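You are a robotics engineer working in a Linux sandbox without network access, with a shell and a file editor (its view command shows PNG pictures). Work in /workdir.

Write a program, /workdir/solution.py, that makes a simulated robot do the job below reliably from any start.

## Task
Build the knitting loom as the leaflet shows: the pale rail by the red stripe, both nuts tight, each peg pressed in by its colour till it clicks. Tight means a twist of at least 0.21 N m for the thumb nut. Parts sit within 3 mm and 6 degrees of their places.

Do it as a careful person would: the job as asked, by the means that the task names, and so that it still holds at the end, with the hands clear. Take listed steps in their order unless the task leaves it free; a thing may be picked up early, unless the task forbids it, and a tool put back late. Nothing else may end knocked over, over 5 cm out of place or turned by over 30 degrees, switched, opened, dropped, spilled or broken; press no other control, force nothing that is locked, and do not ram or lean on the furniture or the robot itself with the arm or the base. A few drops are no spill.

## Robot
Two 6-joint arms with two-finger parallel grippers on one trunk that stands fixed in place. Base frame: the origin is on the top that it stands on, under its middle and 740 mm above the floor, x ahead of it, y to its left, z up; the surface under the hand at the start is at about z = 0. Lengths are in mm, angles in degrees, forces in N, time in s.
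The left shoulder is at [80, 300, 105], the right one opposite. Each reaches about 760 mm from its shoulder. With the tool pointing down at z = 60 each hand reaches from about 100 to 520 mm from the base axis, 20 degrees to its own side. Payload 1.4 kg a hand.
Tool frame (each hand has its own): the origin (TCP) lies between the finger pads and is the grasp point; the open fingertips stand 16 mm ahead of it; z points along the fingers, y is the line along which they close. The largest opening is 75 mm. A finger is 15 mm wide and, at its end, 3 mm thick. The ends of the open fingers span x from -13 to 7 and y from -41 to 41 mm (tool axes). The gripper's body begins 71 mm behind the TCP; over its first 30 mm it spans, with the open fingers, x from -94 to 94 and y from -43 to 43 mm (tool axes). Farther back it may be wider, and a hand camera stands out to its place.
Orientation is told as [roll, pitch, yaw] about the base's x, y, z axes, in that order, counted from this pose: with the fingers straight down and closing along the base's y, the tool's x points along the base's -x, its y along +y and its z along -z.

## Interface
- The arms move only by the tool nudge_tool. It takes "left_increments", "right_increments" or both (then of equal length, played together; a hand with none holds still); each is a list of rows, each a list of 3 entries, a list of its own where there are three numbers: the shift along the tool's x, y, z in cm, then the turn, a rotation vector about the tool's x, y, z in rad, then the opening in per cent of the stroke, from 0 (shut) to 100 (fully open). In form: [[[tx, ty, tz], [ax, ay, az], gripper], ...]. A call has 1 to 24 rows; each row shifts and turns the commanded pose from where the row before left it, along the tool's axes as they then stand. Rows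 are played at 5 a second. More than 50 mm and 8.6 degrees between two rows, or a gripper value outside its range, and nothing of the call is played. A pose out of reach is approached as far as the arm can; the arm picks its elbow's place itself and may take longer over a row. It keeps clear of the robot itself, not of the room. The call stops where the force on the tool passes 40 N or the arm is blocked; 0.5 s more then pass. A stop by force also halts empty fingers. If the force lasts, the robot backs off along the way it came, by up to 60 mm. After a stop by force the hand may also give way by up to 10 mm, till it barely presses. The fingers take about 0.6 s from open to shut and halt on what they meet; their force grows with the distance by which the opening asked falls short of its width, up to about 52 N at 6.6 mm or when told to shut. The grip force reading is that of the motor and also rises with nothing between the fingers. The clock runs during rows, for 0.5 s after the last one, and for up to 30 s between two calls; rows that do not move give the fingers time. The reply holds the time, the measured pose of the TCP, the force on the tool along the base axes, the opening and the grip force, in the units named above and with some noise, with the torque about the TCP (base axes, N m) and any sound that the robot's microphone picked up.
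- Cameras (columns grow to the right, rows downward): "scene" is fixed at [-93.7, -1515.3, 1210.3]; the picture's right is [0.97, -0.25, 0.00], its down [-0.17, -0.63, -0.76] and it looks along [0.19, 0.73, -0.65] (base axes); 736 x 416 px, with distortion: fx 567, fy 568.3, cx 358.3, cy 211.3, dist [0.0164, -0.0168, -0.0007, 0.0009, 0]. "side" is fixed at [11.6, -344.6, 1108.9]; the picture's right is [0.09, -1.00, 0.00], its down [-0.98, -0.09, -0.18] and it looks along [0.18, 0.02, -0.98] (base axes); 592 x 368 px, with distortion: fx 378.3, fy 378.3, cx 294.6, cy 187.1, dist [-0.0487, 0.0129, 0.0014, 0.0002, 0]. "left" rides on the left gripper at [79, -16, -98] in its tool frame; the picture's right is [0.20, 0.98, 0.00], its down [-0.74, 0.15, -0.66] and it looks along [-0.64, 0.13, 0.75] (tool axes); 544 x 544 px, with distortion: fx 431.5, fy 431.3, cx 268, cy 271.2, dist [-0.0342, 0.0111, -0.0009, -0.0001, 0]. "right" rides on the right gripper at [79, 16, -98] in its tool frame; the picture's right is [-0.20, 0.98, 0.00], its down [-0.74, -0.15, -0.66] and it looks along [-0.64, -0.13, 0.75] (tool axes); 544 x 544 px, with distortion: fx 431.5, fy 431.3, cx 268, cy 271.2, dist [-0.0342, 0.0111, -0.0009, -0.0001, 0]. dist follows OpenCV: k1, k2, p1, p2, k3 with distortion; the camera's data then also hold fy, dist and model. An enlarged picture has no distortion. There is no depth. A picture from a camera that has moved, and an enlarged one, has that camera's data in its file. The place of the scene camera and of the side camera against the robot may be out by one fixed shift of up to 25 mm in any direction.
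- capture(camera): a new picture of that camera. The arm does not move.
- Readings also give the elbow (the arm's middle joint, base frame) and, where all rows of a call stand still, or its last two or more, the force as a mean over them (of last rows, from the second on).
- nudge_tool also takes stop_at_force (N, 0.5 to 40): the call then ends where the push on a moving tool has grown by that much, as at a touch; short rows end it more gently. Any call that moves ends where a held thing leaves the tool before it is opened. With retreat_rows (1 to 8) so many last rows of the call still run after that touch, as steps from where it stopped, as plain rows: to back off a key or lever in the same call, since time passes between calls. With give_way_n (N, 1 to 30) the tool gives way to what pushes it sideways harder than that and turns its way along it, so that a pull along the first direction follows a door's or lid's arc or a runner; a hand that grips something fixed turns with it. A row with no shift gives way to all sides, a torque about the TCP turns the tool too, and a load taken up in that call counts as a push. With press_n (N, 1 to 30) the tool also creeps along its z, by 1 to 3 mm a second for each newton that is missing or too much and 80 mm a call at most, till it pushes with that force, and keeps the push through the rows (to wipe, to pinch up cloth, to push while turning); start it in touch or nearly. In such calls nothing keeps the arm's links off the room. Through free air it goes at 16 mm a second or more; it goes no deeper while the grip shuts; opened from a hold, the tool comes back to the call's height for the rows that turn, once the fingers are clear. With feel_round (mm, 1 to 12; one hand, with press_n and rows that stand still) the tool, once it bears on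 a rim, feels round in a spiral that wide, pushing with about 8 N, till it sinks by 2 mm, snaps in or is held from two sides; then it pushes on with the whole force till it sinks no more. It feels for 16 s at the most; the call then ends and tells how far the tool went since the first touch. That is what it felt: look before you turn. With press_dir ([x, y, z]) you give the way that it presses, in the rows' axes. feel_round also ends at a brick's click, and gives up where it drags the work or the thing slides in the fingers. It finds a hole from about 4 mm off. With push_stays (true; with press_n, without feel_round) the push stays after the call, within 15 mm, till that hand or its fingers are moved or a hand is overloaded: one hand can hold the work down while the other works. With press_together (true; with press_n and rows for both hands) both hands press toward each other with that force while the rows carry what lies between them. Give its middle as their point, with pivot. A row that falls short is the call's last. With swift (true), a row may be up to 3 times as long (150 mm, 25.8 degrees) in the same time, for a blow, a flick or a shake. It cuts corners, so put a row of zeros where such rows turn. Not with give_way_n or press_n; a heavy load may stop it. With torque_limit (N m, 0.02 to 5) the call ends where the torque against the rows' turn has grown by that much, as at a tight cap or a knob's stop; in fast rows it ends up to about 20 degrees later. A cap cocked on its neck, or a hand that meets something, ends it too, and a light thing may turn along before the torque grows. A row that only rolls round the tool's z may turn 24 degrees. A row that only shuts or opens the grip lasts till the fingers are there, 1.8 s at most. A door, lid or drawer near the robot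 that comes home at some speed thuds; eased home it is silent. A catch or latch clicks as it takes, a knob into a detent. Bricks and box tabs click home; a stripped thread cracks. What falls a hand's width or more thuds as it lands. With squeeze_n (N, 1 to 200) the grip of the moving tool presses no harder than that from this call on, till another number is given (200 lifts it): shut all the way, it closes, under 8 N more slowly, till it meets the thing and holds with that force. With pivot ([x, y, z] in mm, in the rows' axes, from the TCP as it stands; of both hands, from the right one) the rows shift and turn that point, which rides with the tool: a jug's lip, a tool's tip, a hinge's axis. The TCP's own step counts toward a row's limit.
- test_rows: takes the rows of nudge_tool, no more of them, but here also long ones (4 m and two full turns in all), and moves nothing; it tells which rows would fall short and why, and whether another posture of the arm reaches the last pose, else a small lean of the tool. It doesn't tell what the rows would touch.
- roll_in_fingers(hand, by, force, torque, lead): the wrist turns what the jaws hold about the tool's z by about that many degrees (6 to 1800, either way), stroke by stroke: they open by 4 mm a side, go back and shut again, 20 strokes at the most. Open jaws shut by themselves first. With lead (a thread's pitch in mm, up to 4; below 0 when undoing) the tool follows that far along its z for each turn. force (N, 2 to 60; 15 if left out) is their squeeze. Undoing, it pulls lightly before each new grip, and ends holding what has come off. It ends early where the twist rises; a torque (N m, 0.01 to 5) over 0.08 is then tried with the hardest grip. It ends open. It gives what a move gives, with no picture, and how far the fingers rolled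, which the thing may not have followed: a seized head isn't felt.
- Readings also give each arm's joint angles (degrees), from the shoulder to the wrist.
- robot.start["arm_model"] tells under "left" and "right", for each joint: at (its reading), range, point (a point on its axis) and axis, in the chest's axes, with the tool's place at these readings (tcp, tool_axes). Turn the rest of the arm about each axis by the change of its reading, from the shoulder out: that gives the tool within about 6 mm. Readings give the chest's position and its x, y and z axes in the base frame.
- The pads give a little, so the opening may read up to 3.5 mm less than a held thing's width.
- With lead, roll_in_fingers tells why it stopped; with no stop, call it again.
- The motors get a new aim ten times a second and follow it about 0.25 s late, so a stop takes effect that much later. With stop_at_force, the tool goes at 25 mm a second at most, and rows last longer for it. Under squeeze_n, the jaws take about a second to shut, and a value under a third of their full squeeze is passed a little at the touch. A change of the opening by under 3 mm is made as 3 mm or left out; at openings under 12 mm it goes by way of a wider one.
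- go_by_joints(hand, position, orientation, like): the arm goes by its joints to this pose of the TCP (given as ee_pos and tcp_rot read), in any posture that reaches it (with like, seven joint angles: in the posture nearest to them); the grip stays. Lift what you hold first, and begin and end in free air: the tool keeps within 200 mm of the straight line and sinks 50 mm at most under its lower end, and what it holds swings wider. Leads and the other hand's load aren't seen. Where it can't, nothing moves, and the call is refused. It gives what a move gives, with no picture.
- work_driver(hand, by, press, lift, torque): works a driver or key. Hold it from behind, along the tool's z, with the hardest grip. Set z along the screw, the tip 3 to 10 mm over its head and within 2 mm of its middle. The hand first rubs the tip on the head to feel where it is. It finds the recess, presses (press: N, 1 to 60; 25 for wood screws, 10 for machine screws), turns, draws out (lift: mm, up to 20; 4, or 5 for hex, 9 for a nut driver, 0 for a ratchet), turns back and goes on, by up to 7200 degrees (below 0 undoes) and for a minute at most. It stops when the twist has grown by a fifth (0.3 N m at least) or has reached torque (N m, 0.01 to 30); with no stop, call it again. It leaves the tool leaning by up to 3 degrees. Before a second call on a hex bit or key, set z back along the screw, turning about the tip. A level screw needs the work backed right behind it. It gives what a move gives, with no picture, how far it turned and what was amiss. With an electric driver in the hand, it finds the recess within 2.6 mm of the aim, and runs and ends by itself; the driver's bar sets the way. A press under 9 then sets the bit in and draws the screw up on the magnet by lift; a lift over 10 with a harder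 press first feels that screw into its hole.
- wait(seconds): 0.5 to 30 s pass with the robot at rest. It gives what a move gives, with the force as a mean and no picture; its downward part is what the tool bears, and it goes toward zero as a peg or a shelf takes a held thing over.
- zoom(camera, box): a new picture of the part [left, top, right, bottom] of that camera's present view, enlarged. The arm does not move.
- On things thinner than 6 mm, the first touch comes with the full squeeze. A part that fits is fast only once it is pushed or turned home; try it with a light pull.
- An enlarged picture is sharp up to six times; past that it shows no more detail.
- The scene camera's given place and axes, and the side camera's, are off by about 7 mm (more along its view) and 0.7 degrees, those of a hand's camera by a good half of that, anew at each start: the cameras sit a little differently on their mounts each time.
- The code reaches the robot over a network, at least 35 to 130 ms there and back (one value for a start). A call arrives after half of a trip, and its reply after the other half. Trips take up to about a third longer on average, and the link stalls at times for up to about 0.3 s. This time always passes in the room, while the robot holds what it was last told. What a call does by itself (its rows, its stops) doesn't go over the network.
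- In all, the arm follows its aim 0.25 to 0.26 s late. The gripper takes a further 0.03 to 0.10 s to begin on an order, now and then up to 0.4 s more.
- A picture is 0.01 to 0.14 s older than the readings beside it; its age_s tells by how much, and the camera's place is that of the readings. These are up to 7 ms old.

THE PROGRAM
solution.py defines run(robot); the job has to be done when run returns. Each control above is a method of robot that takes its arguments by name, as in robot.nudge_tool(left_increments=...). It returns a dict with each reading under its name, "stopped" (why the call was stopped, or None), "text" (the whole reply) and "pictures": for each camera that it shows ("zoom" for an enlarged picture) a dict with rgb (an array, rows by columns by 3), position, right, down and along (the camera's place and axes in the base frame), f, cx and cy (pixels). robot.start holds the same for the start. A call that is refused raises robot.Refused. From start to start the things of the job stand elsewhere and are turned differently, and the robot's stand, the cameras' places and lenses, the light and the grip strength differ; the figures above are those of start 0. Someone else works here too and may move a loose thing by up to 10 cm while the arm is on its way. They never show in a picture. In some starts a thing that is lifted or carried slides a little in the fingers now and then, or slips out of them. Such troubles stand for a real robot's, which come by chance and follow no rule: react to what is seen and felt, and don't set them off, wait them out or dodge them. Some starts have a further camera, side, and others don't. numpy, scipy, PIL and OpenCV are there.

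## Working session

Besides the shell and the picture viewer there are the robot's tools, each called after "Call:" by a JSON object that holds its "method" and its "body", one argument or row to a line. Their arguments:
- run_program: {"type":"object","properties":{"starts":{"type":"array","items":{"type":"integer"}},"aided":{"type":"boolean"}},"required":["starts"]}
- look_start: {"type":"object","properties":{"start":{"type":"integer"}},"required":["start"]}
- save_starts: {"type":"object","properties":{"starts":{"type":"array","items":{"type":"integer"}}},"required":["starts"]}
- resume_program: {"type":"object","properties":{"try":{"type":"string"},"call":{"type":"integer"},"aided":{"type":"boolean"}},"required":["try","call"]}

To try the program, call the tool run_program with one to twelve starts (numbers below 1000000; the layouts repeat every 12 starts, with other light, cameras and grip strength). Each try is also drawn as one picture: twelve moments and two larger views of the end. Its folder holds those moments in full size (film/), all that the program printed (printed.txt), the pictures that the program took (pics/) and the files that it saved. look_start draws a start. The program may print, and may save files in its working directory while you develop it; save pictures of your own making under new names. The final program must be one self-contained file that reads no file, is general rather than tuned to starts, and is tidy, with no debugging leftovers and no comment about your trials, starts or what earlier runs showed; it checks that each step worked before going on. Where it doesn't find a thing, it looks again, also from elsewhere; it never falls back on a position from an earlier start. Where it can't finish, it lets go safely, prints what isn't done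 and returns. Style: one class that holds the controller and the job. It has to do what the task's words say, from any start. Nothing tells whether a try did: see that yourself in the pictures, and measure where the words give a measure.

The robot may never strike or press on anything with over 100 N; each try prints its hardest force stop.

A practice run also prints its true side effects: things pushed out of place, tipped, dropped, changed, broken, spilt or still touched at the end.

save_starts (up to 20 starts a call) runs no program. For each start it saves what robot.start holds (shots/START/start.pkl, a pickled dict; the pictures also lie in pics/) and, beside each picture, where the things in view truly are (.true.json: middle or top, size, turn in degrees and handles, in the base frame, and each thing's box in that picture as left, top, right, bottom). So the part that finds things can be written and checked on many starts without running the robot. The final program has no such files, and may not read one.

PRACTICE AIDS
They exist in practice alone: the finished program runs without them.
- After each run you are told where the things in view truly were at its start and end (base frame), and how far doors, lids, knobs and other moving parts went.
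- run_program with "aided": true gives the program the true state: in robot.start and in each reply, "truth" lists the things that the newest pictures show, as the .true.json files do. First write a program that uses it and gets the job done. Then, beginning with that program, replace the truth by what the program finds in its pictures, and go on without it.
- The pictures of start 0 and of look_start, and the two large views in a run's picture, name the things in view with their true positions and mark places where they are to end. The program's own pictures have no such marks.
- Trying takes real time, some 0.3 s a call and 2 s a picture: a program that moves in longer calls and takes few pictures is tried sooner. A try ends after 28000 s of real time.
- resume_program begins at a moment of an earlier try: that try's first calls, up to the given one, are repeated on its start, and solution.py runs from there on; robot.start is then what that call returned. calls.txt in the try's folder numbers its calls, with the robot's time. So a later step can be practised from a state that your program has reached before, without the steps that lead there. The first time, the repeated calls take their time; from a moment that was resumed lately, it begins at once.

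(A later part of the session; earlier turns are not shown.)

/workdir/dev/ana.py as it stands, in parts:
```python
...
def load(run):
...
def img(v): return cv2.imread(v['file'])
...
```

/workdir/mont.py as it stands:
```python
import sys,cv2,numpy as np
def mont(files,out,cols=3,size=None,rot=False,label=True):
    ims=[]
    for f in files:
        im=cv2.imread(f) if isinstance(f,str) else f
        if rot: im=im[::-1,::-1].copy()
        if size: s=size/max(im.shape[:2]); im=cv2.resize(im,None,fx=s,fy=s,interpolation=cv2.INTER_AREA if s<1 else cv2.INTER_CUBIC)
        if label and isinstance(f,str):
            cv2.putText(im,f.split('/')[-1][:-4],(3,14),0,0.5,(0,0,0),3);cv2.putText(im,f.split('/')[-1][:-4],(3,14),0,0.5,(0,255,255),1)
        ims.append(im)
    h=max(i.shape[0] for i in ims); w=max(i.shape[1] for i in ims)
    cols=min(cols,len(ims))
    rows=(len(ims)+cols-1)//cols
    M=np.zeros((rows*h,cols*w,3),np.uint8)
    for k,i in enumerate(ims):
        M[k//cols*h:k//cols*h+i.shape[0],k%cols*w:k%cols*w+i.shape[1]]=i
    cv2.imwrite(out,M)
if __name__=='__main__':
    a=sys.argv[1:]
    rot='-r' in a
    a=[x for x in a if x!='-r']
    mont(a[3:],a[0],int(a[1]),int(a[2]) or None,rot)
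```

Call:
{"method": "run_program", "body": {
  "starts": [0,1,26,3,4,5,6,7,8,9,10,11],
  "aided": true
}}

```text
start 0: the program ran to its end; ended at 64 s after 49 calls; force stops 0; side effects: none; picture: runs/009_start0/film.png
truly, at the start (base frame, mm): knitting loom stand middle [275.0, -252.0, 41.0], turned -93.0 degrees; pale rail middle [386.0, -237.0, 11.0], turned -91.0 degrees; dark rail middle [469.0, -269.0, 11.0], turned -85.0 degrees; clamp bar middle [167.0, -125.0, 7.0], turned -14.0 degrees; clamp bar middle [462.0, -21.0, 7.0], turned -128.0 degrees; orange loom peg middle [243.0, -466.0, 34.0], turned 90.0 degrees; teal loom peg middle [358.0, -522.0, 7.0], turned 126.0 degrees; orange loom peg middle [243.0, -508.0, 34.0], turned 90.0 degrees; teal loom peg middle [383.0, -604.0, 7.0], turned 90.0 degrees; orange loom peg middle [177.0, -615.0, 7.0], turned -78.0 degrees; teal loom peg middle [89.0, -442.0, 7.0], turned -14.0 degrees; orange loom peg middle [386.0, -459.0, 7.0], turned -137.0 degrees; teal loom peg middle [288.0, -634.0, 34.0], turned 90.0 degrees; orange loom peg middle [288.0, -550.0, 34.0], turned 90.0 degrees; teal loom peg middle [243.0, -592.0, 34.0], turned 90.0 degrees; thumb nut middle [62.0, 85.0, 8.0], turned 148.0 degrees
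truly, at the end (base frame, mm): knitting loom stand middle [275.0, -252.0, 41.0], turned -93.0 degrees; pale rail middle [386.0, -237.0, 11.0], turned -91.0 degrees; dark rail middle [469.0, -269.0, 11.0], turned -85.0 degrees; clamp bar middle [167.0, -125.0, 7.0], turned -14.0 degrees; clamp bar middle [462.0, -21.0, 7.0], turned -128.0 degrees; orange loom peg middle [243.0, -466.0, 34.0], turned 90.0 degrees; teal loom peg middle [358.0, -522.0, 7.0], turned 126.0 degrees; orange loom peg middle [243.0, -508.0, 34.0], turned 90.0 degrees; teal loom peg middle [383.0, -604.0, 7.0], turned 90.0 degrees; orange loom peg middle [177.0, -615.0, 7.0], turned -78.0 degrees; teal loom peg middle [89.0, -442.0, 7.0], turned -14.0 degrees; orange loom peg middle [386.0, -459.0, 7.0], turned -137.0 degrees; teal loom peg middle [288.0, -634.0, 34.0], turned 90.0 degrees; orange loom peg middle [288.0, -550.0, 34.0], turned 90.0 degrees; teal loom peg middle [243.0, -592.0, 34.0], turned 90.0 degrees; thumb nut middle [62.0, 85.0, 8.0], turned 148.0 degrees
unreach [ 204.89 -261.18  185.  ] 5.435001712075573
unreach [ 166.07 -193.93  185.  ] 5.435001712075674
unreach [  98.82 -155.11  185.  ] 5.435001712075642
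unreach [  98.82 -444.89  185.  ] 5.435001712075583
unreach [ 166.07 -406.07  185.  ] 5.435001712075597
unreach [ 204.89 -338.82  185.  ] 5.4350017120756595

start 1: the program ran to its end; ended at 66 s after 49 calls; force stops 0; side effects: none; picture: runs/009_start1/film.png
truly, at the start (base frame, mm): knitting loom stand middle [243.0, -218.0, 41.0], turned -102.0 degrees; pale rail middle [412.0, -198.0, 11.0], turned -89.0 degrees; dark rail middle [466.0, -298.0, 11.0], turned 88.0 degrees; clamp bar middle [85.0, -39.0, 7.0], turned -2.0 degrees; clamp bar middle [261.0, 16.0, 7.0], turned 84.0 degrees; orange loom peg middle [324.0, -420.0, 7.0], turned -180.0 degrees; teal loom peg middle [386.0, -513.0, 7.0], turned 4.0 degrees; orange loom peg middle [243.0, -508.0, 34.0], turned 90.0 degrees; teal loom peg middle [433.0, -566.0, 7.0], turned -81.0 degrees; orange loom peg middle [112.0, -631.0, 7.0], turned -77.0 degrees; teal loom peg middle [243.0, -550.0, 34.0], turned 90.0 degrees; orange loom peg middle [327.0, -476.0, 7.0], turned 84.0 degrees; teal loom peg middle [366.0, -576.0, 7.0], turned -65.0 degrees; orange loom peg middle [288.0, -550.0, 34.0], turned 90.0 degrees; teal loom peg middle [243.0, -592.0, 34.0], turned 90.0 degrees; thumb nut middle [249.0, 236.0, 8.0], turned 77.0 degrees
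truly, at the end (base frame, mm): knitting loom stand middle [243.0, -218.0, 41.0], turned -102.0 degrees; pale rail middle [412.0, -198.0, 11.0], turned -89.0 degrees; dark rail middle [466.0, -298.0, 11.0], turned 88.0 degrees; clamp bar middle [85.0, -39.0, 7.0], turned -2.0 degrees; clamp bar middle [261.0, 16.0, 7.0], turned 84.0 degrees; orange loom peg middle [324.0, -420.0, 7.0], turned -180.0 degrees; teal loom peg middle [386.0, -513.0, 7.0], turned 4.0 degrees; orange loom peg middle [243.0, -508.0, 34.0], turned 90.0 degrees; teal loom peg middle [433.0, -566.0, 7.0], turned -81.0 degrees; orange loom peg middle [112.0, -631.0, 7.0], turned -77.0 degrees; teal loom peg middle [243.0, -550.0, 34.0], turned 90.0 degrees; orange loom peg middle [327.0, -476.0, 7.0], turned 84.0 degrees; teal loom peg middle [366.0, -576.0, 7.0], turned -65.0 degrees; orange loom peg middle [288.0, -550.0, 34.0], turned 90.0 degrees; teal loom peg middle [243.0, -592.0, 34.0], turned 90.0 degrees; thumb nut middle [249.0, 236.0, 8.0], turned 77.0 degrees
unreach [ 204.89 -261.18  185.  ] 5.35962704348346
unreach [ 166.07 -193.93  185.  ] 5.359627043483476
unreach [  98.82 -155.11  185.  ] 5.3596270434835045
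unreach [  98.82 -444.89  185.  ] 5.359627043483437
unreach [ 166.07 -406.07  185.  ] 5.35962704348353
unreach [ 204.89 -338.82  185.  ] 5.359627043483467

start 26: the program ran to its end; ended at 65 s after 49 calls; force stops 0; side effects: none; picture: runs/009_start26/film.png
truly, at the start (base frame, mm): knitting loom stand middle [280.0, -250.0, 41.0], turned -90.0 degrees; pale rail middle [380.0, -236.0, 11.0], turned -94.0 degrees; dark rail middle [441.0, -377.0, 11.0], turned -89.0 degrees; clamp bar middle [349.0, 47.0, 7.0], turned -11.0 degrees; clamp bar middle [141.0, -136.0, 7.0], turned -122.0 degrees; orange loom peg middle [146.0, -444.0, 7.0], turned 9.0 degrees; teal loom peg middle [288.0, -508.0, 34.0], turned 90.0 degrees; orange loom peg middle [243.0, -508.0, 34.0], turned 90.0 degrees; teal loom peg middle [288.0, -592.0, 34.0], turned 90.0 degrees; orange loom peg middle [131.0, -643.0, 7.0], turned -46.0 degrees; teal loom peg middle [95.0, -503.0, 7.0], turned -103.0 degrees; orange loom peg middle [338.0, -479.0, 7.0], turned -139.0 degrees; teal loom peg middle [288.0, -634.0, 34.0], turned 90.0 degrees; orange loom peg middle [288.0, -550.0, 34.0], turned 90.0 degrees; teal loom peg middle [186.0, -547.0, 7.0], turned 85.0 degrees; thumb nut middle [285.0, 22.0, 8.0], turned -54.0 degrees
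truly, at the end (base frame, mm): knitting loom stand middle [280.0, -250.0, 41.0], turned -90.0 degrees; pale rail middle [380.0, -236.0, 11.0], turned -94.0 degrees; dark rail middle [441.0, -377.0, 11.0], turned -89.0 degrees; clamp bar middle [349.0, 47.0, 7.0], turned -11.0 degrees; clamp bar middle [141.0, -136.0, 7.0], turned -122.0 degrees; orange loom peg middle [146.0, -444.0, 7.0], turned 9.0 degrees; teal loom peg middle [288.0, -508.0, 34.0], turned 90.0 degrees; orange loom peg middle [243.0, -508.0, 34.0], turned 90.0 degrees; teal loom peg middle [288.0, -592.0, 34.0], turned 90.0 degrees; orange loom peg middle [131.0, -643.0, 7.0], turned -46.0 degrees; teal loom peg middle [95.0, -503.0, 7.0], turned -103.0 degrees; orange loom peg middle [338.0, -479.0, 7.0], turned -139.0 degrees; teal loom peg middle [288.0, -634.0, 34.0], turned 90.0 degrees; orange loom peg middle [288.0, -550.0, 34.0], turned 90.0 degrees; teal loom peg middle [186.0, -547.0, 7.0], turned 85.0 degrees; thumb nut middle [285.0, 22.0, 8.0], turned -54.0 degrees
unreach [ 204.89 -261.18  185.  ] 5.381989203262624
unreach [ 166.07 -193.93  185.  ] 5.381989203262636
unreach [  98.82 -155.11  185.  ] 5.381989203262608
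unreach [  98.82 -444.89  185.  ] 5.381989203262614
unreach [ 166.07 -406.07  185.  ] 5.381989203262634
unreach [ 204.89 -338.82  185.  ] 5.381989203262536

start 3: the program ran to its end; ended at 65 s after 49 calls; force stops 0; side effects: none; picture: runs/009_start3/film.png
truly, at the start (base frame, mm): knitting loom stand middle [265.0, -253.0, 41.0], turned -89.0 degrees; pale rail middle [379.0, -322.0, 11.0], turned -92.0 degrees; dark rail middle [468.0, -142.0, 11.0], turned -95.0 degrees; clamp bar middle [401.0, -12.0, 7.0], turned 176.0 degrees; clamp bar middle [140.0, -76.0, 7.0], turned 57.0 degrees; orange loom peg middle [165.0, -389.0, 7.0], turned 78.0 degrees; teal loom peg middle [288.0, -508.0, 34.0], turned 90.0 degrees; orange loom peg middle [70.0, -432.0, 7.0], turned -34.0 degrees; teal loom peg middle [385.0, -538.0, 7.0], turned 30.0 degrees; orange loom peg middle [133.0, -735.0, 7.0], turned -95.0 degrees; teal loom peg middle [152.0, -530.0, 7.0], turned 131.0 degrees; orange loom peg middle [288.0, -466.0, 34.0], turned 90.0 degrees; teal loom peg middle [431.0, -602.0, 7.0], turned 127.0 degrees; orange loom peg middle [288.0, -550.0, 34.0], turned 90.0 degrees; teal loom peg middle [243.0, -592.0, 34.0], turned 90.0 degrees; thumb nut middle [244.0, 74.0, 8.0], turned 126.0 degrees
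truly, at the end (base frame, mm): knitting loom stand middle [265.0, -253.0, 41.0], turned -89.0 degrees; pale rail middle [379.0, -322.0, 11.0], turned -92.0 degrees; dark rail middle [468.0, -142.0, 11.0], turned -95.0 degrees; clamp bar middle [401.0, -12.0, 7.0], turned 176.0 degrees; clamp bar middle [140.0, -76.0, 7.0], turned 57.0 degrees; orange loom peg middle [165.0, -389.0, 7.0], turned 78.0 degrees; teal loom peg middle [288.0, -508.0, 34.0], turned 90.0 degrees; orange loom peg middle [70.0, -432.0, 7.0], turned -34.0 degrees; teal loom peg middle [385.0, -538.0, 7.0], turned 30.0 degrees; orange loom peg middle [133.0, -735.0, 7.0], turned -95.0 degrees; teal loom peg middle [152.0, -530.0, 7.0], turned 131.0 degrees; orange loom peg middle [288.0, -466.0, 34.0], turned 90.0 degrees; teal loom peg middle [431.0, -602.0, 7.0], turned 127.0 degrees; orange loom peg middle [288.0, -550.0, 34.0], turned 90.0 degrees; teal loom peg middle [243.0, -592.0, 34.0], turned 90.0 degrees; thumb nut middle [244.0, 74.0, 8.0], turned 126.0 degrees
unreach [ 204.89 -261.18  185.  ] 5.346320935343063
unreach [ 166.07 -193.93  185.  ] 5.346320935343089
unreach [  98.82 -155.11  185.  ] 5.346320935343191
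unreach [  98.82 -444.89  185.  ] 5.346320935343135
unreach [ 166.07 -406.07  185.  ] 5.346320935343082
unreach [ 204.89 -338.82  185.  ] 5.346320935343114

start 4: the program ran to its end; ended at 64 s after 49 calls; force stops 0; side effects: none; picture: runs/009_start4/film.png
truly, at the start (base frame, mm): knitting loom stand middle [280.0, -235.0, 41.0], turned -91.0 degrees; pale rail middle [390.0, -250.0, 11.0], turned -90.0 degrees; dark rail middle [446.0, -237.0, 11.0], turned -93.0 degrees; clamp bar middle [283.0, 21.0, 7.0], turned -72.0 degrees; clamp bar middle [111.0, -102.0, 7.0], turned 21.0 degrees; orange loom peg middle [131.0, -389.0, 7.0], turned 178.0 degrees; teal loom peg middle [420.0, -463.0, 7.0], turned -57.0 degrees; orange loom peg middle [149.0, -479.0, 7.0], turned 164.0 degrees; teal loom peg middle [282.0, -577.0, 34.0], turned 89.0 degrees; orange loom peg middle [130.0, -711.0, 7.0], turned 164.0 degrees; teal loom peg middle [238.0, -534.0, 34.0], turned 89.0 degrees; orange loom peg middle [337.0, -437.0, 7.0], turned -89.0 degrees; teal loom peg middle [339.0, -696.0, 7.0], turned -159.0 degrees; orange loom peg middle [283.0, -535.0, 34.0], turned 89.0 degrees; teal loom peg middle [155.0, -609.0, 7.0], turned 83.0 degrees; thumb nut middle [149.0, 85.0, 8.0], turned -37.0 degrees
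truly, at the end (base frame, mm): knitting loom stand middle [280.0, -235.0, 41.0], turned -91.0 degrees; pale rail middle [390.0, -250.0, 11.0], turned -90.0 degrees; dark rail middle [446.0, -237.0, 11.0], turned -93.0 degrees; clamp bar middle [283.0, 21.0, 7.0], turned -72.0 degrees; clamp bar middle [111.0, -102.0, 7.0], turned 21.0 degrees; orange loom peg middle [131.0, -389.0, 7.0], turned 178.0 degrees; teal loom peg middle [420.0, -463.0, 7.0], turned -57.0 degrees; orange loom peg middle [149.0, -479.0, 7.0], turned 164.0 degrees; teal loom peg middle [282.0, -577.0, 34.0], turned 89.0 degrees; orange loom peg middle [130.0, -711.0, 7.0], turned 164.0 degrees; teal loom peg middle [238.0, -534.0, 34.0], turned 89.0 degrees; orange loom peg middle [337.0, -437.0, 7.0], turned -89.0 degrees; teal loom peg middle [339.0, -696.0, 7.0], turned -159.0 degrees; orange loom peg middle [283.0, -535.0, 34.0], turned 89.0 degrees; teal loom peg middle [155.0, -609.0, 7.0], turned 83.0 degrees; thumb nut middle [149.0, 85.0, 8.0], turned -37.0 degrees
unreach [ 204.89 -261.18  185.  ] 5.3445190512008365
unreach [ 166.07 -193.93  185.  ] 5.344519051200776
unreach [  98.82 -155.11  185.  ] 5.3445190512007645
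unreach [  98.82 -444.89  185.  ] 5.344519051200884
unreach [ 166.07 -406.07  185.  ] 5.344519051200865
unreach [ 204.89 -338.82  185.  ] 5.3445190512008915

start 5: the program ran to its end; ended at 65 s after 49 calls; force stops 0; side effects: none; picture: runs/009_start5/film.png
truly, at the start (base frame, mm): knitting loom stand middle [271.0, -258.0, 41.0], turned -90.0 degrees; pale rail middle [381.0, -245.0, 11.0], turned -93.0 degrees; dark rail middle [453.0, -258.0, 11.0], turned 99.0 degrees; clamp bar middle [476.0, -2.0, 7.0], turned -67.0 degrees; clamp bar middle [216.0, -27.0, 7.0], turned -102.0 degrees; orange loom peg middle [243.0, -466.0, 34.0], turned 90.0 degrees; teal loom peg middle [345.0, -521.0, 7.0], turned 53.0 degrees; orange loom peg middle [80.0, -502.0, 7.0], turned -90.0 degrees; teal loom peg middle [288.0, -592.0, 34.0], turned 90.0 degrees; orange loom peg middle [169.0, -702.0, 7.0], turned 161.0 degrees; teal loom peg middle [143.0, -524.0, 7.0], turned 69.0 degrees; orange loom peg middle [402.0, -437.0, 7.0], turned 171.0 degrees; teal loom peg middle [301.0, -696.0, 7.0], turned 173.0 degrees; orange loom peg middle [288.0, -550.0, 34.0], turned 90.0 degrees; teal loom peg middle [163.0, -577.0, 7.0], turned 142.0 degrees; thumb nut middle [306.0, 103.0, 8.0], turned 128.0 degrees
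truly, at the end (base frame, mm): knitting loom stand middle [271.0, -258.0, 41.0], turned -90.0 degrees; pale rail middle [381.0, -245.0, 11.0], turned -93.0 degrees; dark rail middle [453.0, -258.0, 11.0], turned 99.0 degrees; clamp bar middle [476.0, -2.0, 7.0], turned -67.0 degrees; clamp bar middle [216.0, -27.0, 7.0], turned -102.0 degrees; orange loom peg middle [243.0, -466.0, 34.0], turned 90.0 degrees; teal loom peg middle [345.0, -521.0, 7.0], turned 53.0 degrees; orange loom peg middle [80.0, -502.0, 7.0], turned -90.0 degrees; teal loom peg middle [288.0, -592.0, 34.0], turned 90.0 degrees; orange loom peg middle [169.0, -702.0, 7.0], turned 161.0 degrees; teal loom peg middle [143.0, -524.0, 7.0], turned 69.0 degrees; orange loom peg middle [402.0, -437.0, 7.0], turned 171.0 degrees; teal loom peg middle [301.0, -696.0, 7.0], turned 173.0 degrees; orange loom peg middle [288.0, -550.0, 34.0], turned 90.0 degrees; teal loom peg middle [163.0, -577.0, 7.0], turned 142.0 degrees; thumb nut middle [306.0, 103.0, 8.0], turned 128.0 degrees
unreach [ 204.89 -261.18  185.  ] 5.387942768725766
unreach [ 166.07 -193.93  185.  ] 5.387942768725778
unreach [  98.82 -155.11  185.  ] 5.3879427687257095
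unreach [  98.82 -444.89  185.  ] 5.387942768725828
unreach [ 166.07 -406.07  185.  ] 5.38794276872582
unreach [ 204.89 -338.82  185.  ] 5.387942768725791

start 6: the program ran to its end; ended at 66 s after 49 calls; force stops 0; side effects: none; picture: runs/009_start6/film.png
truly, at the start (base frame, mm): knitting loom stand middle [268.0, -250.0, 41.0], turned -94.0 degrees; pale rail middle [384.0, -166.0, 11.0], turned -86.0 degrees; dark rail middle [461.0, -297.0, 11.0], turned -88.0 degrees; clamp bar middle [279.0, -21.0, 7.0], turned -169.0 degrees; clamp bar middle [131.0, -123.0, 7.0], turned 13.0 degrees; orange loom peg middle [102.0, -454.0, 7.0], turned -142.0 degrees; teal loom peg middle [386.0, -486.0, 7.0], turned 88.0 degrees; orange loom peg middle [196.0, -484.0, 7.0], turned -167.0 degrees; teal loom peg middle [288.0, -592.0, 34.0], turned 90.0 degrees; orange loom peg middle [181.0, -683.0, 7.0], turned -121.0 degrees; teal loom peg middle [160.0, -520.0, 7.0], turned 95.0 degrees; orange loom peg middle [387.0, -375.0, 7.0], turned 108.0 degrees; teal loom peg middle [355.0, -743.0, 7.0], turned -73.0 degrees; orange loom peg middle [380.0, -589.0, 7.0], turned -63.0 degrees; teal loom peg middle [83.0, -592.0, 7.0], turned -65.0 degrees; thumb nut middle [130.0, 27.0, 8.0], turned 127.0 degrees
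truly, at the end (base frame, mm): knitting loom stand middle [268.0, -250.0, 41.0], turned -94.0 degrees; pale rail middle [384.0, -166.0, 11.0], turned -86.0 degrees; dark rail middle [461.0, -297.0, 11.0], turned -88.0 degrees; clamp bar middle [279.0, -21.0, 7.0], turned -169.0 degrees; clamp bar middle [131.0, -123.0, 7.0], turned 13.0 degrees; orange loom peg middle [102.0, -454.0, 7.0], turned -142.0 degrees; teal loom peg middle [386.0, -486.0, 7.0], turned 88.0 degrees; orange loom peg middle [196.0, -484.0, 7.0], turned -167.0 degrees; orange loom peg middle [181.0, -683.0, 7.0], turned -121.0 degrees; teal loom peg middle [160.0, -520.0, 7.0], turned 95.0 degrees; orange loom peg middle [387.0, -375.0, 7.0], turned 108.0 degrees; teal loom peg middle [355.0, -743.0, 7.0], turned -73.0 degrees; orange loom peg middle [380.0, -589.0, 7.0], turned -63.0 degrees; teal loom peg middle [83.0, -592.0, 7.0], turned -65.0 degrees; thumb nut middle [130.0, 27.0, 8.0], turned 127.0 degrees; thumb nut middle [283.0, 72.0, 8.0], turned -75.0 degrees
unreach [ 204.89 -261.18  185.  ] 5.38880973365749
unreach [ 166.07 -193.93  185.  ] 5.388809733657492
unreach [  98.82 -155.11  185.  ] 5.3888097336574186
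unreach [  98.82 -444.89  185.  ] 5.3888097336574905
unreach [ 166.07 -406.07  185.  ] 5.388809733657477
unreach [ 204.89 -338.82  185.  ] 5.388809733657461
['right hand out of reach, approached as far as the arm can: row 3 (row 3: joint 4 at its end (1 is at the shoulder); short by 19.0 mm and 8.0 degrees)']

start 7: the program ran to its end; ended at 64 s after 49 calls; force stops 0; side effects: none; picture: runs/009_start7/film.png
truly, at the start (base frame, mm): knitting loom stand middle [261.0, -265.0, 41.0], turned -87.0 degrees; pale rail middle [379.0, -235.0, 11.0], turned -90.0 degrees; dark rail middle [435.0, -232.0, 11.0], turned -86.0 degrees; clamp bar middle [429.0, -15.0, 7.0], turned 158.0 degrees; clamp bar middle [185.0, -42.0, 7.0], turned -75.0 degrees; orange loom peg middle [243.0, -466.0, 34.0], turned 90.0 degrees; teal loom peg middle [347.0, -523.0, 7.0], turned -46.0 degrees; orange loom peg middle [68.0, -472.0, 7.0], turned -87.0 degrees; teal loom peg middle [431.0, -510.0, 7.0], turned 172.0 degrees; orange loom peg middle [203.0, -707.0, 7.0], turned -130.0 degrees; teal loom peg middle [243.0, -550.0, 34.0], turned 90.0 degrees; orange loom peg middle [387.0, -453.0, 7.0], turned 169.0 degrees; teal loom peg middle [283.0, -726.0, 7.0], turned 93.0 degrees; orange loom peg middle [371.0, -607.0, 7.0], turned -67.0 degrees; teal loom peg middle [192.0, -558.0, 7.0], turned 83.0 degrees; thumb nut middle [270.0, 52.0, 8.0], turned -119.0 degrees
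truly, at the end (base frame, mm): knitting loom stand middle [261.0, -265.0, 41.0], turned -87.0 degrees; pale rail middle [379.0, -235.0, 11.0], turned -90.0 degrees; dark rail middle [435.0, -232.0, 11.0], turned -86.0 degrees; clamp bar middle [429.0, -15.0, 7.0], turned 158.0 degrees; clamp bar middle [185.0, -42.0, 7.0], turned -75.0 degrees; orange loom peg middle [243.0, -466.0, 34.0], turned 90.0 degrees; teal loom peg middle [347.0, -523.0, 7.0], turned -46.0 degrees; orange loom peg middle [68.0, -472.0, 7.0], turned -87.0 degrees; teal loom peg middle [431.0, -510.0, 7.0], turned 172.0 degrees; orange loom peg middle [203.0, -707.0, 7.0], turned -130.0 degrees; teal loom peg middle [243.0, -550.0, 34.0], turned 90.0 degrees; orange loom peg middle [387.0, -453.0, 7.0], turned 169.0 degrees; teal loom peg middle [283.0, -726.0, 7.0], turned 93.0 degrees; orange loom peg middle [371.0, -607.0, 7.0], turned -67.0 degrees; teal loom peg middle [192.0, -558.0, 7.0], turned 83.0 degrees; thumb nut middle [270.0, 52.0, 8.0], turned -119.0 degrees
unreach [ 204.89 -261.18  185.  ] 5.412576862586388
unreach [ 166.07 -193.93  185.  ] 5.412576862586433
unreach [  98.82 -155.11  185.  ] 5.412576862586446
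unreach [  98.82 -444.89  185.  ] 5.412576862586419
unreach [ 166.07 -406.07  185.  ] 5.41257686258654
unreach [ 204.89 -338.82  185.  ] 5.412576862586483

start 8: the program ran to its end; ended at 63 s after 49 calls; force stops 0; side effects: none; picture: runs/009_start8/film.png
truly, at the start (base frame, mm): knitting loom stand middle [280.0, -200.0, 41.0], turned -90.0 degrees; pale rail middle [411.0, -224.0, 11.0], turned -93.0 degrees; dark rail middle [479.0, -90.0, 11.0], turned 94.0 degrees; clamp bar middle [390.0, 52.0, 7.0], turned -69.0 degrees; clamp bar middle [266.0, 15.0, 7.0], turned -123.0 degrees; orange loom peg middle [156.0, -274.0, 7.0], turned -158.0 degrees; teal loom peg middle [473.0, -434.0, 7.0], turned -103.0 degrees; orange loom peg middle [243.0, -458.0, 34.0], turned 90.0 degrees; teal loom peg middle [405.0, -533.0, 7.0], turned 13.0 degrees; orange loom peg middle [164.0, -502.0, 7.0], turned -151.0 degrees; teal loom peg middle [243.0, -500.0, 34.0], turned 90.0 degrees; orange loom peg middle [430.0, -410.0, 7.0], turned 81.0 degrees; teal loom peg middle [176.0, -675.0, 7.0], turned -115.0 degrees; orange loom peg middle [288.0, -500.0, 34.0], turned 90.0 degrees; teal loom peg middle [243.0, -542.0, 34.0], turned 90.0 degrees; thumb nut middle [163.0, 126.0, 8.0], turned 163.0 degrees
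truly, at the end (base frame, mm): knitting loom stand middle [280.0, -200.0, 41.0], turned -90.0 degrees; pale rail middle [411.0, -224.0, 11.0], turned -93.0 degrees; dark rail middle [479.0, -90.0, 11.0], turned 94.0 degrees; clamp bar middle [390.0, 52.0, 7.0], turned -69.0 degrees; clamp bar middle [266.0, 15.0, 7.0], turned -123.0 degrees; orange loom peg middle [156.0, -274.0, 7.0], turned -158.0 degrees; teal loom peg middle [473.0, -434.0, 7.0], turned -103.0 degrees; orange loom peg middle [243.0, -458.0, 34.0], turned 90.0 degrees; teal loom peg middle [405.0, -533.0, 7.0], turned 13.0 degrees; orange loom peg middle [164.0, -502.0, 7.0], turned -151.0 degrees; teal loom peg middle [243.0, -500.0, 34.0], turned 90.0 degrees; orange loom peg middle [430.0, -410.0, 7.0], turned 81.0 degrees; teal loom peg middle [176.0, -675.0, 7.0], turned -115.0 degrees; orange loom peg middle [288.0, -500.0, 34.0], turned 90.0 degrees; teal loom peg middle [243.0, -542.0, 34.0], turned 90.0 degrees; thumb nut middle [163.0, 126.0, 8.0], turned 163.0 degrees
unreach [ 204.89 -261.18  185.  ] 5.3791758286626195
unreach [ 166.07 -193.93  185.  ] 5.379175828662528
unreach [  98.82 -155.11  185.  ] 5.37917582866251
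unreach [  98.82 -444.89  185.  ] 5.379175828662573
unreach [ 166.07 -406.07  185.  ] 5.379175828662586
unreach [ 204.89 -338.82  185.  ] 5.379175828662603

start 9: the program ran to its end; ended at 64 s after 49 calls; force stops 0; side effects: none; picture: runs/009_start9/film.png
truly, at the start (base frame, mm): knitting loom stand middle [267.0, -253.0, 41.0], turned -85.0 degrees; pale rail middle [381.0, -242.0, 11.0], turned -92.0 degrees; dark rail middle [444.0, -226.0, 11.0], turned -90.0 degrees; clamp bar middle [378.0, 6.0, 7.0], turned -42.0 degrees; clamp bar middle [248.0, -14.0, 7.0], turned -121.0 degrees; orange loom peg middle [150.0, -338.0, 7.0], turned 103.0 degrees; teal loom peg middle [414.0, -454.0, 7.0], turned 100.0 degrees; orange loom peg middle [243.0, -508.0, 34.0], turned 90.0 degrees; teal loom peg middle [322.0, -604.0, 7.0], turned 154.0 degrees; orange loom peg middle [123.0, -699.0, 7.0], turned -76.0 degrees; teal loom peg middle [243.0, -550.0, 34.0], turned 90.0 degrees; orange loom peg middle [363.0, -489.0, 7.0], turned 116.0 degrees; teal loom peg middle [344.0, -725.0, 7.0], turned -108.0 degrees; orange loom peg middle [350.0, -563.0, 7.0], turned 156.0 degrees; teal loom peg middle [90.0, -500.0, 7.0], turned 160.0 degrees; thumb nut middle [121.0, 47.0, 8.0], turned 126.0 degrees
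truly, at the end (base frame, mm): knitting loom stand middle [267.0, -253.0, 41.0], turned -85.0 degrees; pale rail middle [381.0, -242.0, 11.0], turned -92.0 degrees; dark rail middle [444.0, -226.0, 11.0], turned -90.0 degrees; clamp bar middle [378.0, 6.0, 7.0], turned -42.0 degrees; clamp bar middle [248.0, -14.0, 7.0], turned -121.0 degrees; orange loom peg middle [150.0, -338.0, 7.0], turned 103.0 degrees; teal loom peg middle [414.0, -454.0, 7.0], turned 100.0 degrees; orange loom peg middle [243.0, -508.0, 34.0], turned 90.0 degrees; teal loom peg middle [322.0, -604.0, 7.0], turned 154.0 degrees; orange loom peg middle [123.0, -699.0, 7.0], turned -76.0 degrees; teal loom peg middle [243.0, -550.0, 34.0], turned 90.0 degrees; orange loom peg middle [363.0, -489.0, 7.0], turned 116.0 degrees; teal loom peg middle [344.0, -725.0, 7.0], turned -108.0 degrees; orange loom peg middle [350.0, -563.0, 7.0], turned 156.0 degrees; teal loom peg middle [90.0, -500.0, 7.0], turned 160.0 degrees; thumb nut middle [121.0, 47.0, 8.0], turned 126.0 degrees
unreach [ 204.89 -261.18  185.  ] 5.3945816946134535
unreach [ 166.07 -193.93  185.  ] 5.394581694613417
unreach [  98.82 -155.11  185.  ] 5.39458169461346
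unreach [  98.82 -444.89  185.  ] 5.394581694613451
unreach [ 166.07 -406.07  185.  ] 5.394581694613399
unreach [ 204.89 -338.82  185.  ] 5.39458169461347

start 10: the program ran to its end; ended at 69 s after 49 calls; force stops 0; side effects: none; picture: runs/009_start10/film.png
truly, at the start (base frame, mm): knitting loom stand middle [280.0, -150.0, 41.0], turned -90.0 degrees; pale rail middle [403.0, -155.0, 11.0], turned -88.0 degrees; dark rail middle [478.0, -195.0, 11.0], turned 84.0 degrees; clamp bar middle [119.0, -127.0, 7.0], turned 99.0 degrees; clamp bar middle [352.0, 89.0, 7.0], turned -68.0 degrees; orange loom peg middle [171.0, -350.0, 7.0], turned 85.0 degrees; teal loom peg middle [323.0, -396.0, 7.0], turned 93.0 degrees; orange loom peg middle [243.0, -408.0, 34.0], turned 90.0 degrees; teal loom peg middle [364.0, -526.0, 7.0], turned 53.0 degrees; orange loom peg middle [187.0, -521.0, 7.0], turned -148.0 degrees; teal loom peg middle [243.0, -450.0, 34.0], turned 90.0 degrees; orange loom peg middle [393.0, -345.0, 7.0], turned 67.0 degrees; teal loom peg middle [352.0, -604.0, 7.0], turned -114.0 degrees; orange loom peg middle [430.0, -437.0, 7.0], turned 153.0 degrees; teal loom peg middle [243.0, -492.0, 34.0], turned 90.0 degrees; thumb nut middle [163.0, 180.0, 8.0], turned 153.0 degrees
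truly, at the end (base frame, mm): knitting loom stand middle [280.0, -150.0, 41.0], turned -90.0 degrees; pale rail middle [403.0, -155.0, 11.0], turned -88.0 degrees; dark rail middle [478.0, -195.0, 11.0], turned 84.0 degrees; clamp bar middle [119.0, -127.0, 7.0], turned 99.0 degrees; clamp bar middle [352.0, 89.0, 7.0], turned -68.0 degrees; orange loom peg middle [171.0, -350.0, 7.0], turned 85.0 degrees; teal loom peg middle [323.0, -396.0, 7.0], turned 93.0 degrees; orange loom peg middle [243.0, -408.0, 34.0], turned 90.0 degrees; teal loom peg middle [364.0, -526.0, 7.0], turned 53.0 degrees; orange loom peg middle [187.0, -521.0, 7.0], turned -148.0 degrees; teal loom peg middle [243.0, -450.0, 34.0], turned 90.0 degrees; orange loom peg middle [393.0, -345.0, 7.0], turned 67.0 degrees; teal loom peg middle [352.0, -604.0, 7.0], turned -114.0 degrees; orange loom peg middle [430.0, -437.0, 7.0], turned 153.0 degrees; teal loom peg middle [243.0, -492.0, 34.0], turned 90.0 degrees; thumb nut middle [163.0, 180.0, 8.0], turned 153.0 degrees
unreach [ 204.89 -261.18  185.  ] 5.358139583143215
unreach [ 166.07 -193.93  185.  ] 5.358139583143326
unreach [  98.82 -155.11  185.  ] 5.358139583143375
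unreach [  98.82 -444.89  185.  ] 5.358139583143392
unreach [ 166.07 -406.07  185.  ] 5.358139583143417
unreach [ 204.89 -338.82  185.  ] 5.358139583143472

start 11: the program ran to its end; ended at 63 s after 49 calls; force stops 0; side effects: none; picture: runs/009_start11/film.png
truly, at the start (base frame, mm): knitting loom stand middle [280.0, -150.0, 41.0], turned -90.0 degrees; pale rail middle [408.0, -187.0, 11.0], turned -88.0 degrees; dark rail middle [473.0, -135.0, 11.0], turned 93.0 degrees; clamp bar middle [169.0, 82.0, 7.0], turned -165.0 degrees; clamp bar middle [346.0, 85.0, 7.0], turned 86.0 degrees; orange loom peg middle [132.0, -185.0, 7.0], turned 85.0 degrees; teal loom peg middle [411.0, -403.0, 7.0], turned 83.0 degrees; orange loom peg middle [158.0, -372.0, 7.0], turned -4.0 degrees; teal loom peg middle [288.0, -492.0, 34.0], turned 90.0 degrees; orange loom peg middle [262.0, -596.0, 7.0], turned -85.0 degrees; teal loom peg middle [87.0, -422.0, 7.0], turned 162.0 degrees; orange loom peg middle [344.0, -336.0, 7.0], turned 138.0 degrees; teal loom peg middle [422.0, -508.0, 7.0], turned -89.0 degrees; orange loom peg middle [288.0, -450.0, 34.0], turned 90.0 degrees; teal loom peg middle [96.0, -499.0, 7.0], turned -90.0 degrees; thumb nut middle [64.0, 140.0, 8.0], turned -83.0 degrees
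truly, at the end (base frame, mm): knitting loom stand middle [280.0, -150.0, 41.0], turned -90.0 degrees; pale rail middle [408.0, -187.0, 11.0], turned -88.0 degrees; dark rail middle [473.0, -135.0, 11.0], turned 93.0 degrees; clamp bar middle [169.0, 82.0, 7.0], turned -165.0 degrees; clamp bar middle [346.0, 85.0, 7.0], turned 86.0 degrees; orange loom peg middle [132.0, -185.0, 7.0], turned 85.0 degrees; teal loom peg middle [411.0, -403.0, 7.0], turned 83.0 degrees; orange loom peg middle [158.0, -372.0, 7.0], turned -4.0 degrees; teal loom peg middle [288.0, -492.0, 34.0], turned 90.0 degrees; orange loom peg middle [262.0, -596.0, 7.0], turned -85.0 degrees; teal loom peg middle [87.0, -422.0, 7.0], turned 162.0 degrees; orange loom peg middle [344.0, -336.0, 7.0], turned 138.0 degrees; teal loom peg middle [422.0, -508.0, 7.0], turned -89.0 degrees; orange loom peg middle [288.0, -450.0, 34.0], turned 90.0 degrees; teal loom peg middle [96.0, -499.0, 7.0], turned -90.0 degrees; thumb nut middle [64.0, 140.0, 8.0], turned -83.0 degrees
unreach [ 204.89 -261.18  185.  ] 5.401246002801507
unreach [ 166.07 -193.93  185.  ] 5.401246002801408
unreach [  98.82 -155.11  185.  ] 5.401246002801457
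unreach [  98.82 -444.89  185.  ] 5.401246002801512
unreach [ 166.07 -406.07  185.  ] 5.401246002801357
unreach [ 204.89 -338.82  185.  ] 5.401246002801486
```

```bash
cd /workdir/dev; python3 -c "
from ana import *
F=[]
for s in [0,1,26,3,4,5,6,7,8,9,10,11]:
    log,V=load(f'009_start{s}');F+=[V[i]['file'] for i in (0,3,9)]
mont(F,'../v/a.png',6,300,label=False)"
```

```text
(no output)
```

View /workdir/v/a.png

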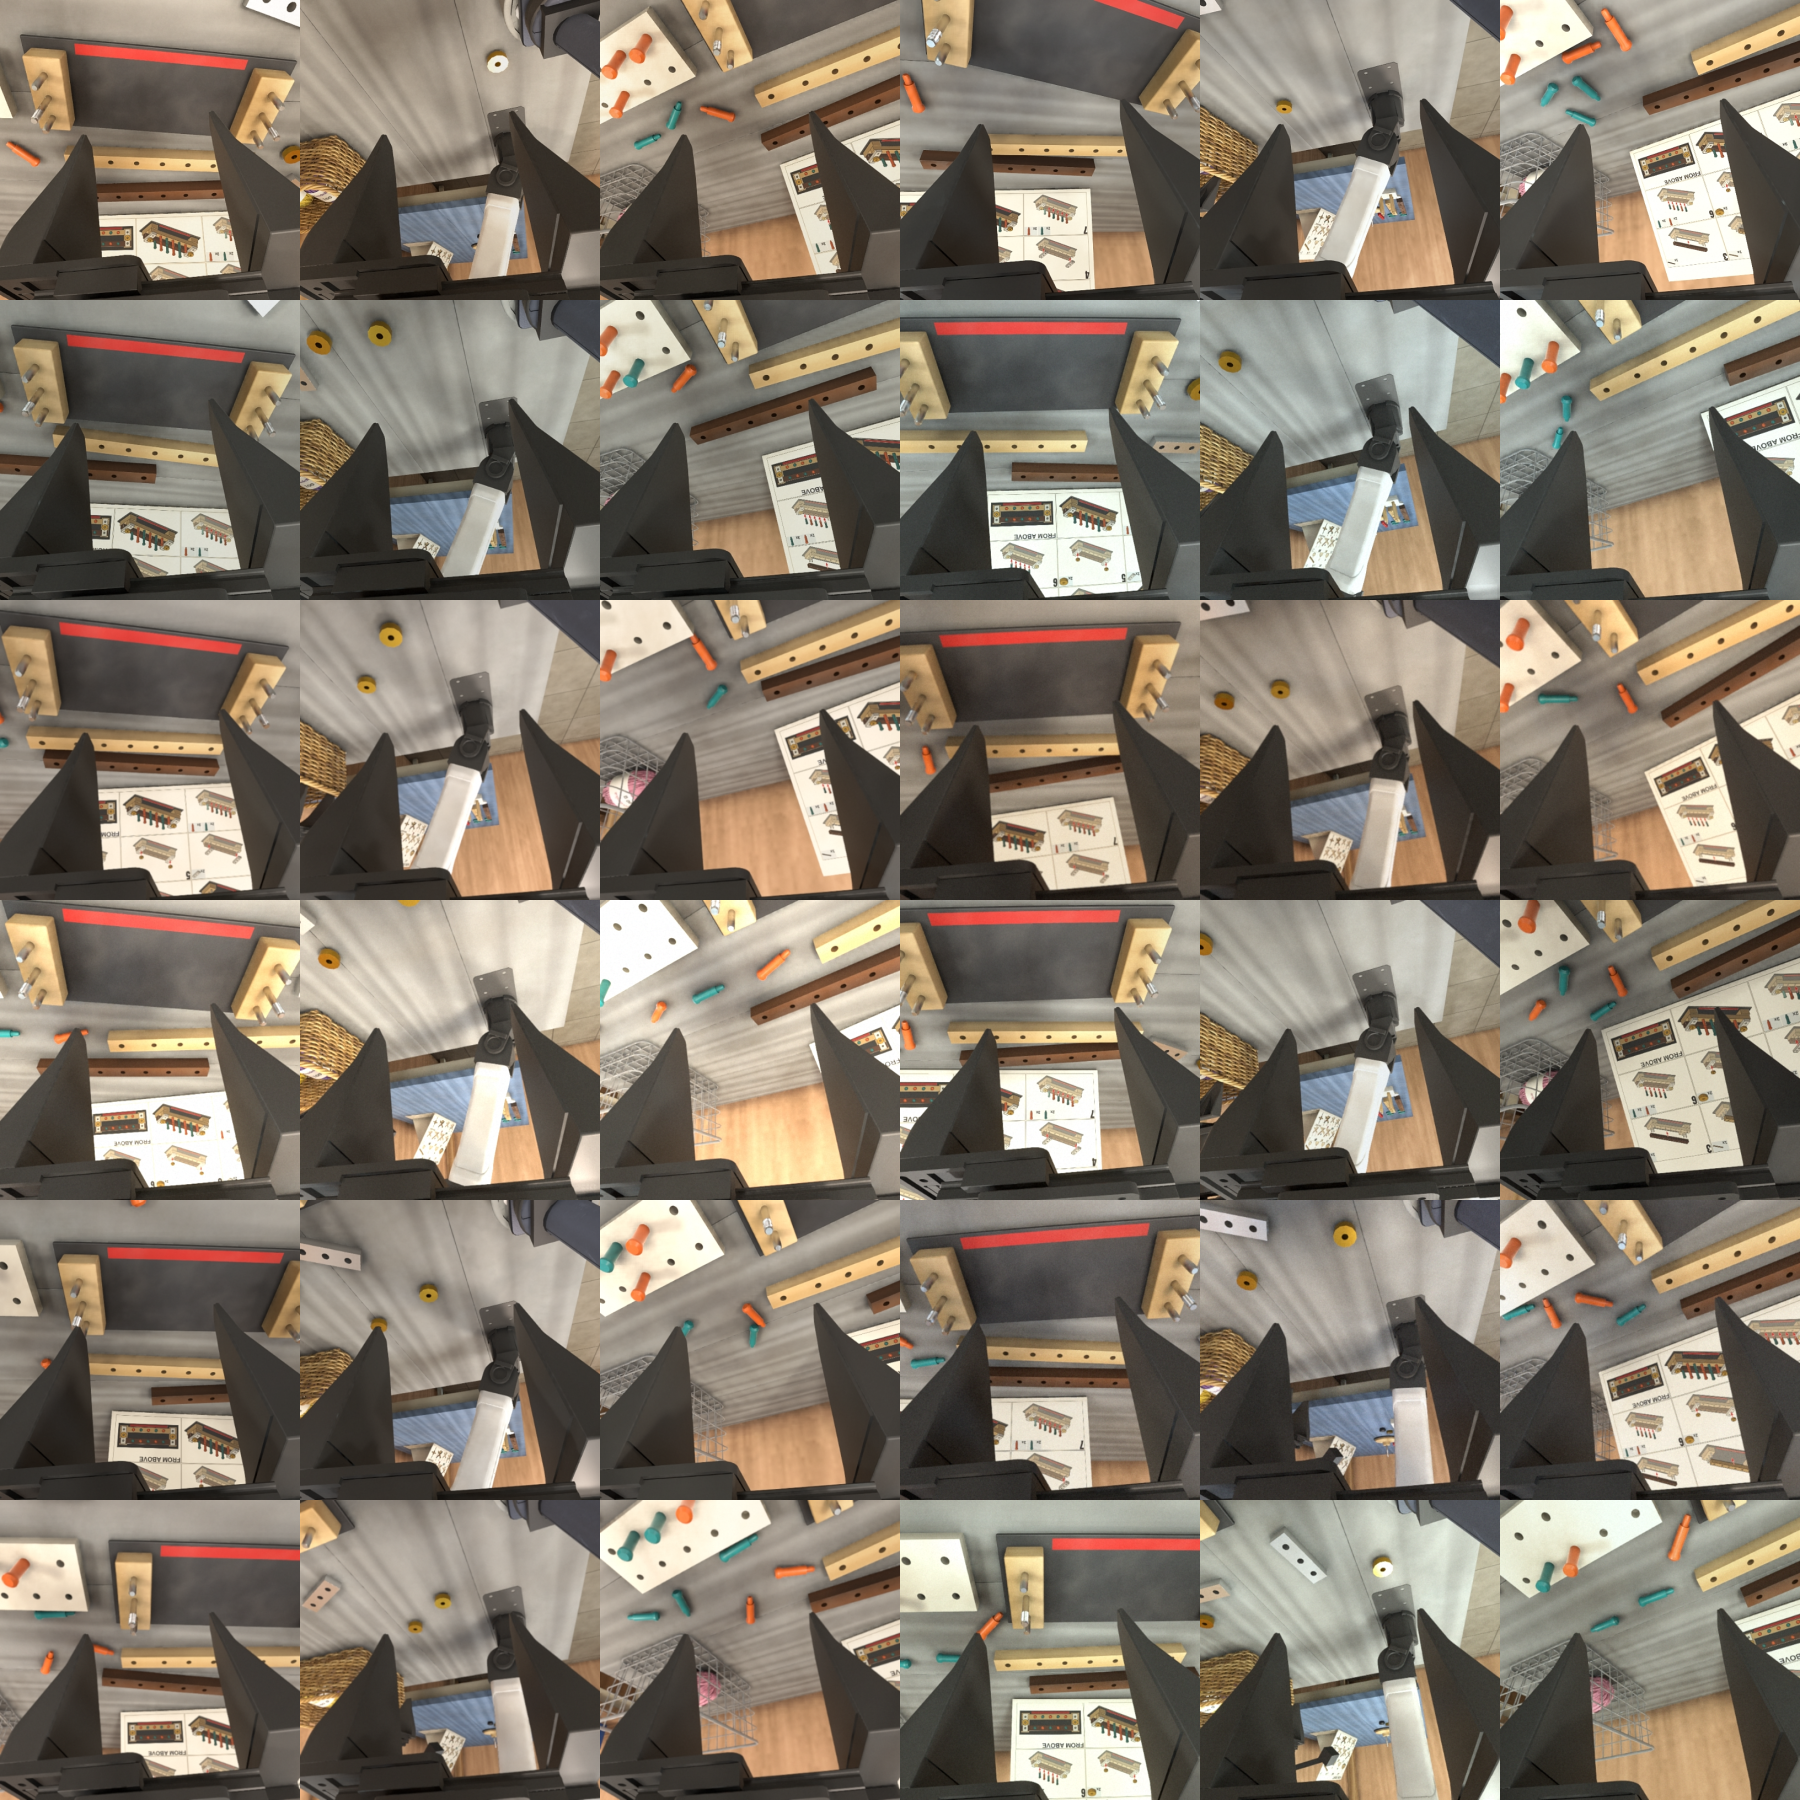

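```bash
cd /workdir/dev; cat > col.py <<'E'
from ana import *
ims=[]
for s in [0,1,26,3,4,5,6,7,8,9,10,11]:
    log,V=load(f'009_start{s}');H=0;G=[]
    for v in V:
        im=cv2.GaussianBlur(img(v)[:200,:,::-1].astype(np.float32),(0,0),1)
        flat=(cv2.dilate(im,np.ones((5,5)))-cv2.erode(im,np.ones((5,5)))).max(2)<25
        px=im[flat];mx=px.max(1);g=px[((mx-px.min(1))<0.25*mx)&(mx>80)&(mx<235)];g=np.median(g/g.mean(1,keepdims=True),0);G.append(g)
        h=cv2.cvtColor((px/g/255)[None].astype(np.float32),cv2.COLOR_RGB2HSV)[0]
        h=h[h[:,2]>0.12];hh=(h[:,0]+20)%360;hh=np.where(hh>170,hh-80,np.where(hh>90,-1,hh))
        H=H+np.stack([np.histogram2d(h[:,1],hh,[200,520],[[0,1],[0,130]],weights=w)[0] for w in (h[:,2]<.35,(h[:,2]>=.35)&(h[:,2]<.6),h[:,2]>=.6)],2)
    print(s,np.mean(G,0).round(3),np.std(G,0)*100)
    m=np.clip(np.log1p(H)*50,0,255).astype(np.uint8);m[::40]=90;m[:,::40]=90;m[:,80]=255;ims.append(m)
mont(ims,'../v/a.png',3)
E
python3 col.py
```

```text
0 [1.09 1.01 0.9 ] [0.38 0.15 0.41]
1 [1.04 1.01 0.95] [0.59 0.28 0.65]
26 [1.02 1.02 0.96] [0.37 0.1  0.43]
3 [0.98 1.02 1.  ] [0.38 0.15 0.49]
4 [1.06 1.   0.94] [0.39 0.13 0.45]
5 [1.1 1.  0.9] [0.66 0.18 0.69]
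6 [1.06 1.01 0.93] [0.6  0.34 0.62]
7 [1.04 1.01 0.95] [0.54 0.25 0.64]
8 [1.06 1.   0.94] [0.59 0.18 0.63]
9 [1.04 1.   0.95] [0.5  0.17 0.59]
10 [1.06 1.   0.94] [0.48 0.1  0.5 ]
11 [1.01 1.03 0.96] [0.53 0.1  0.56]
```

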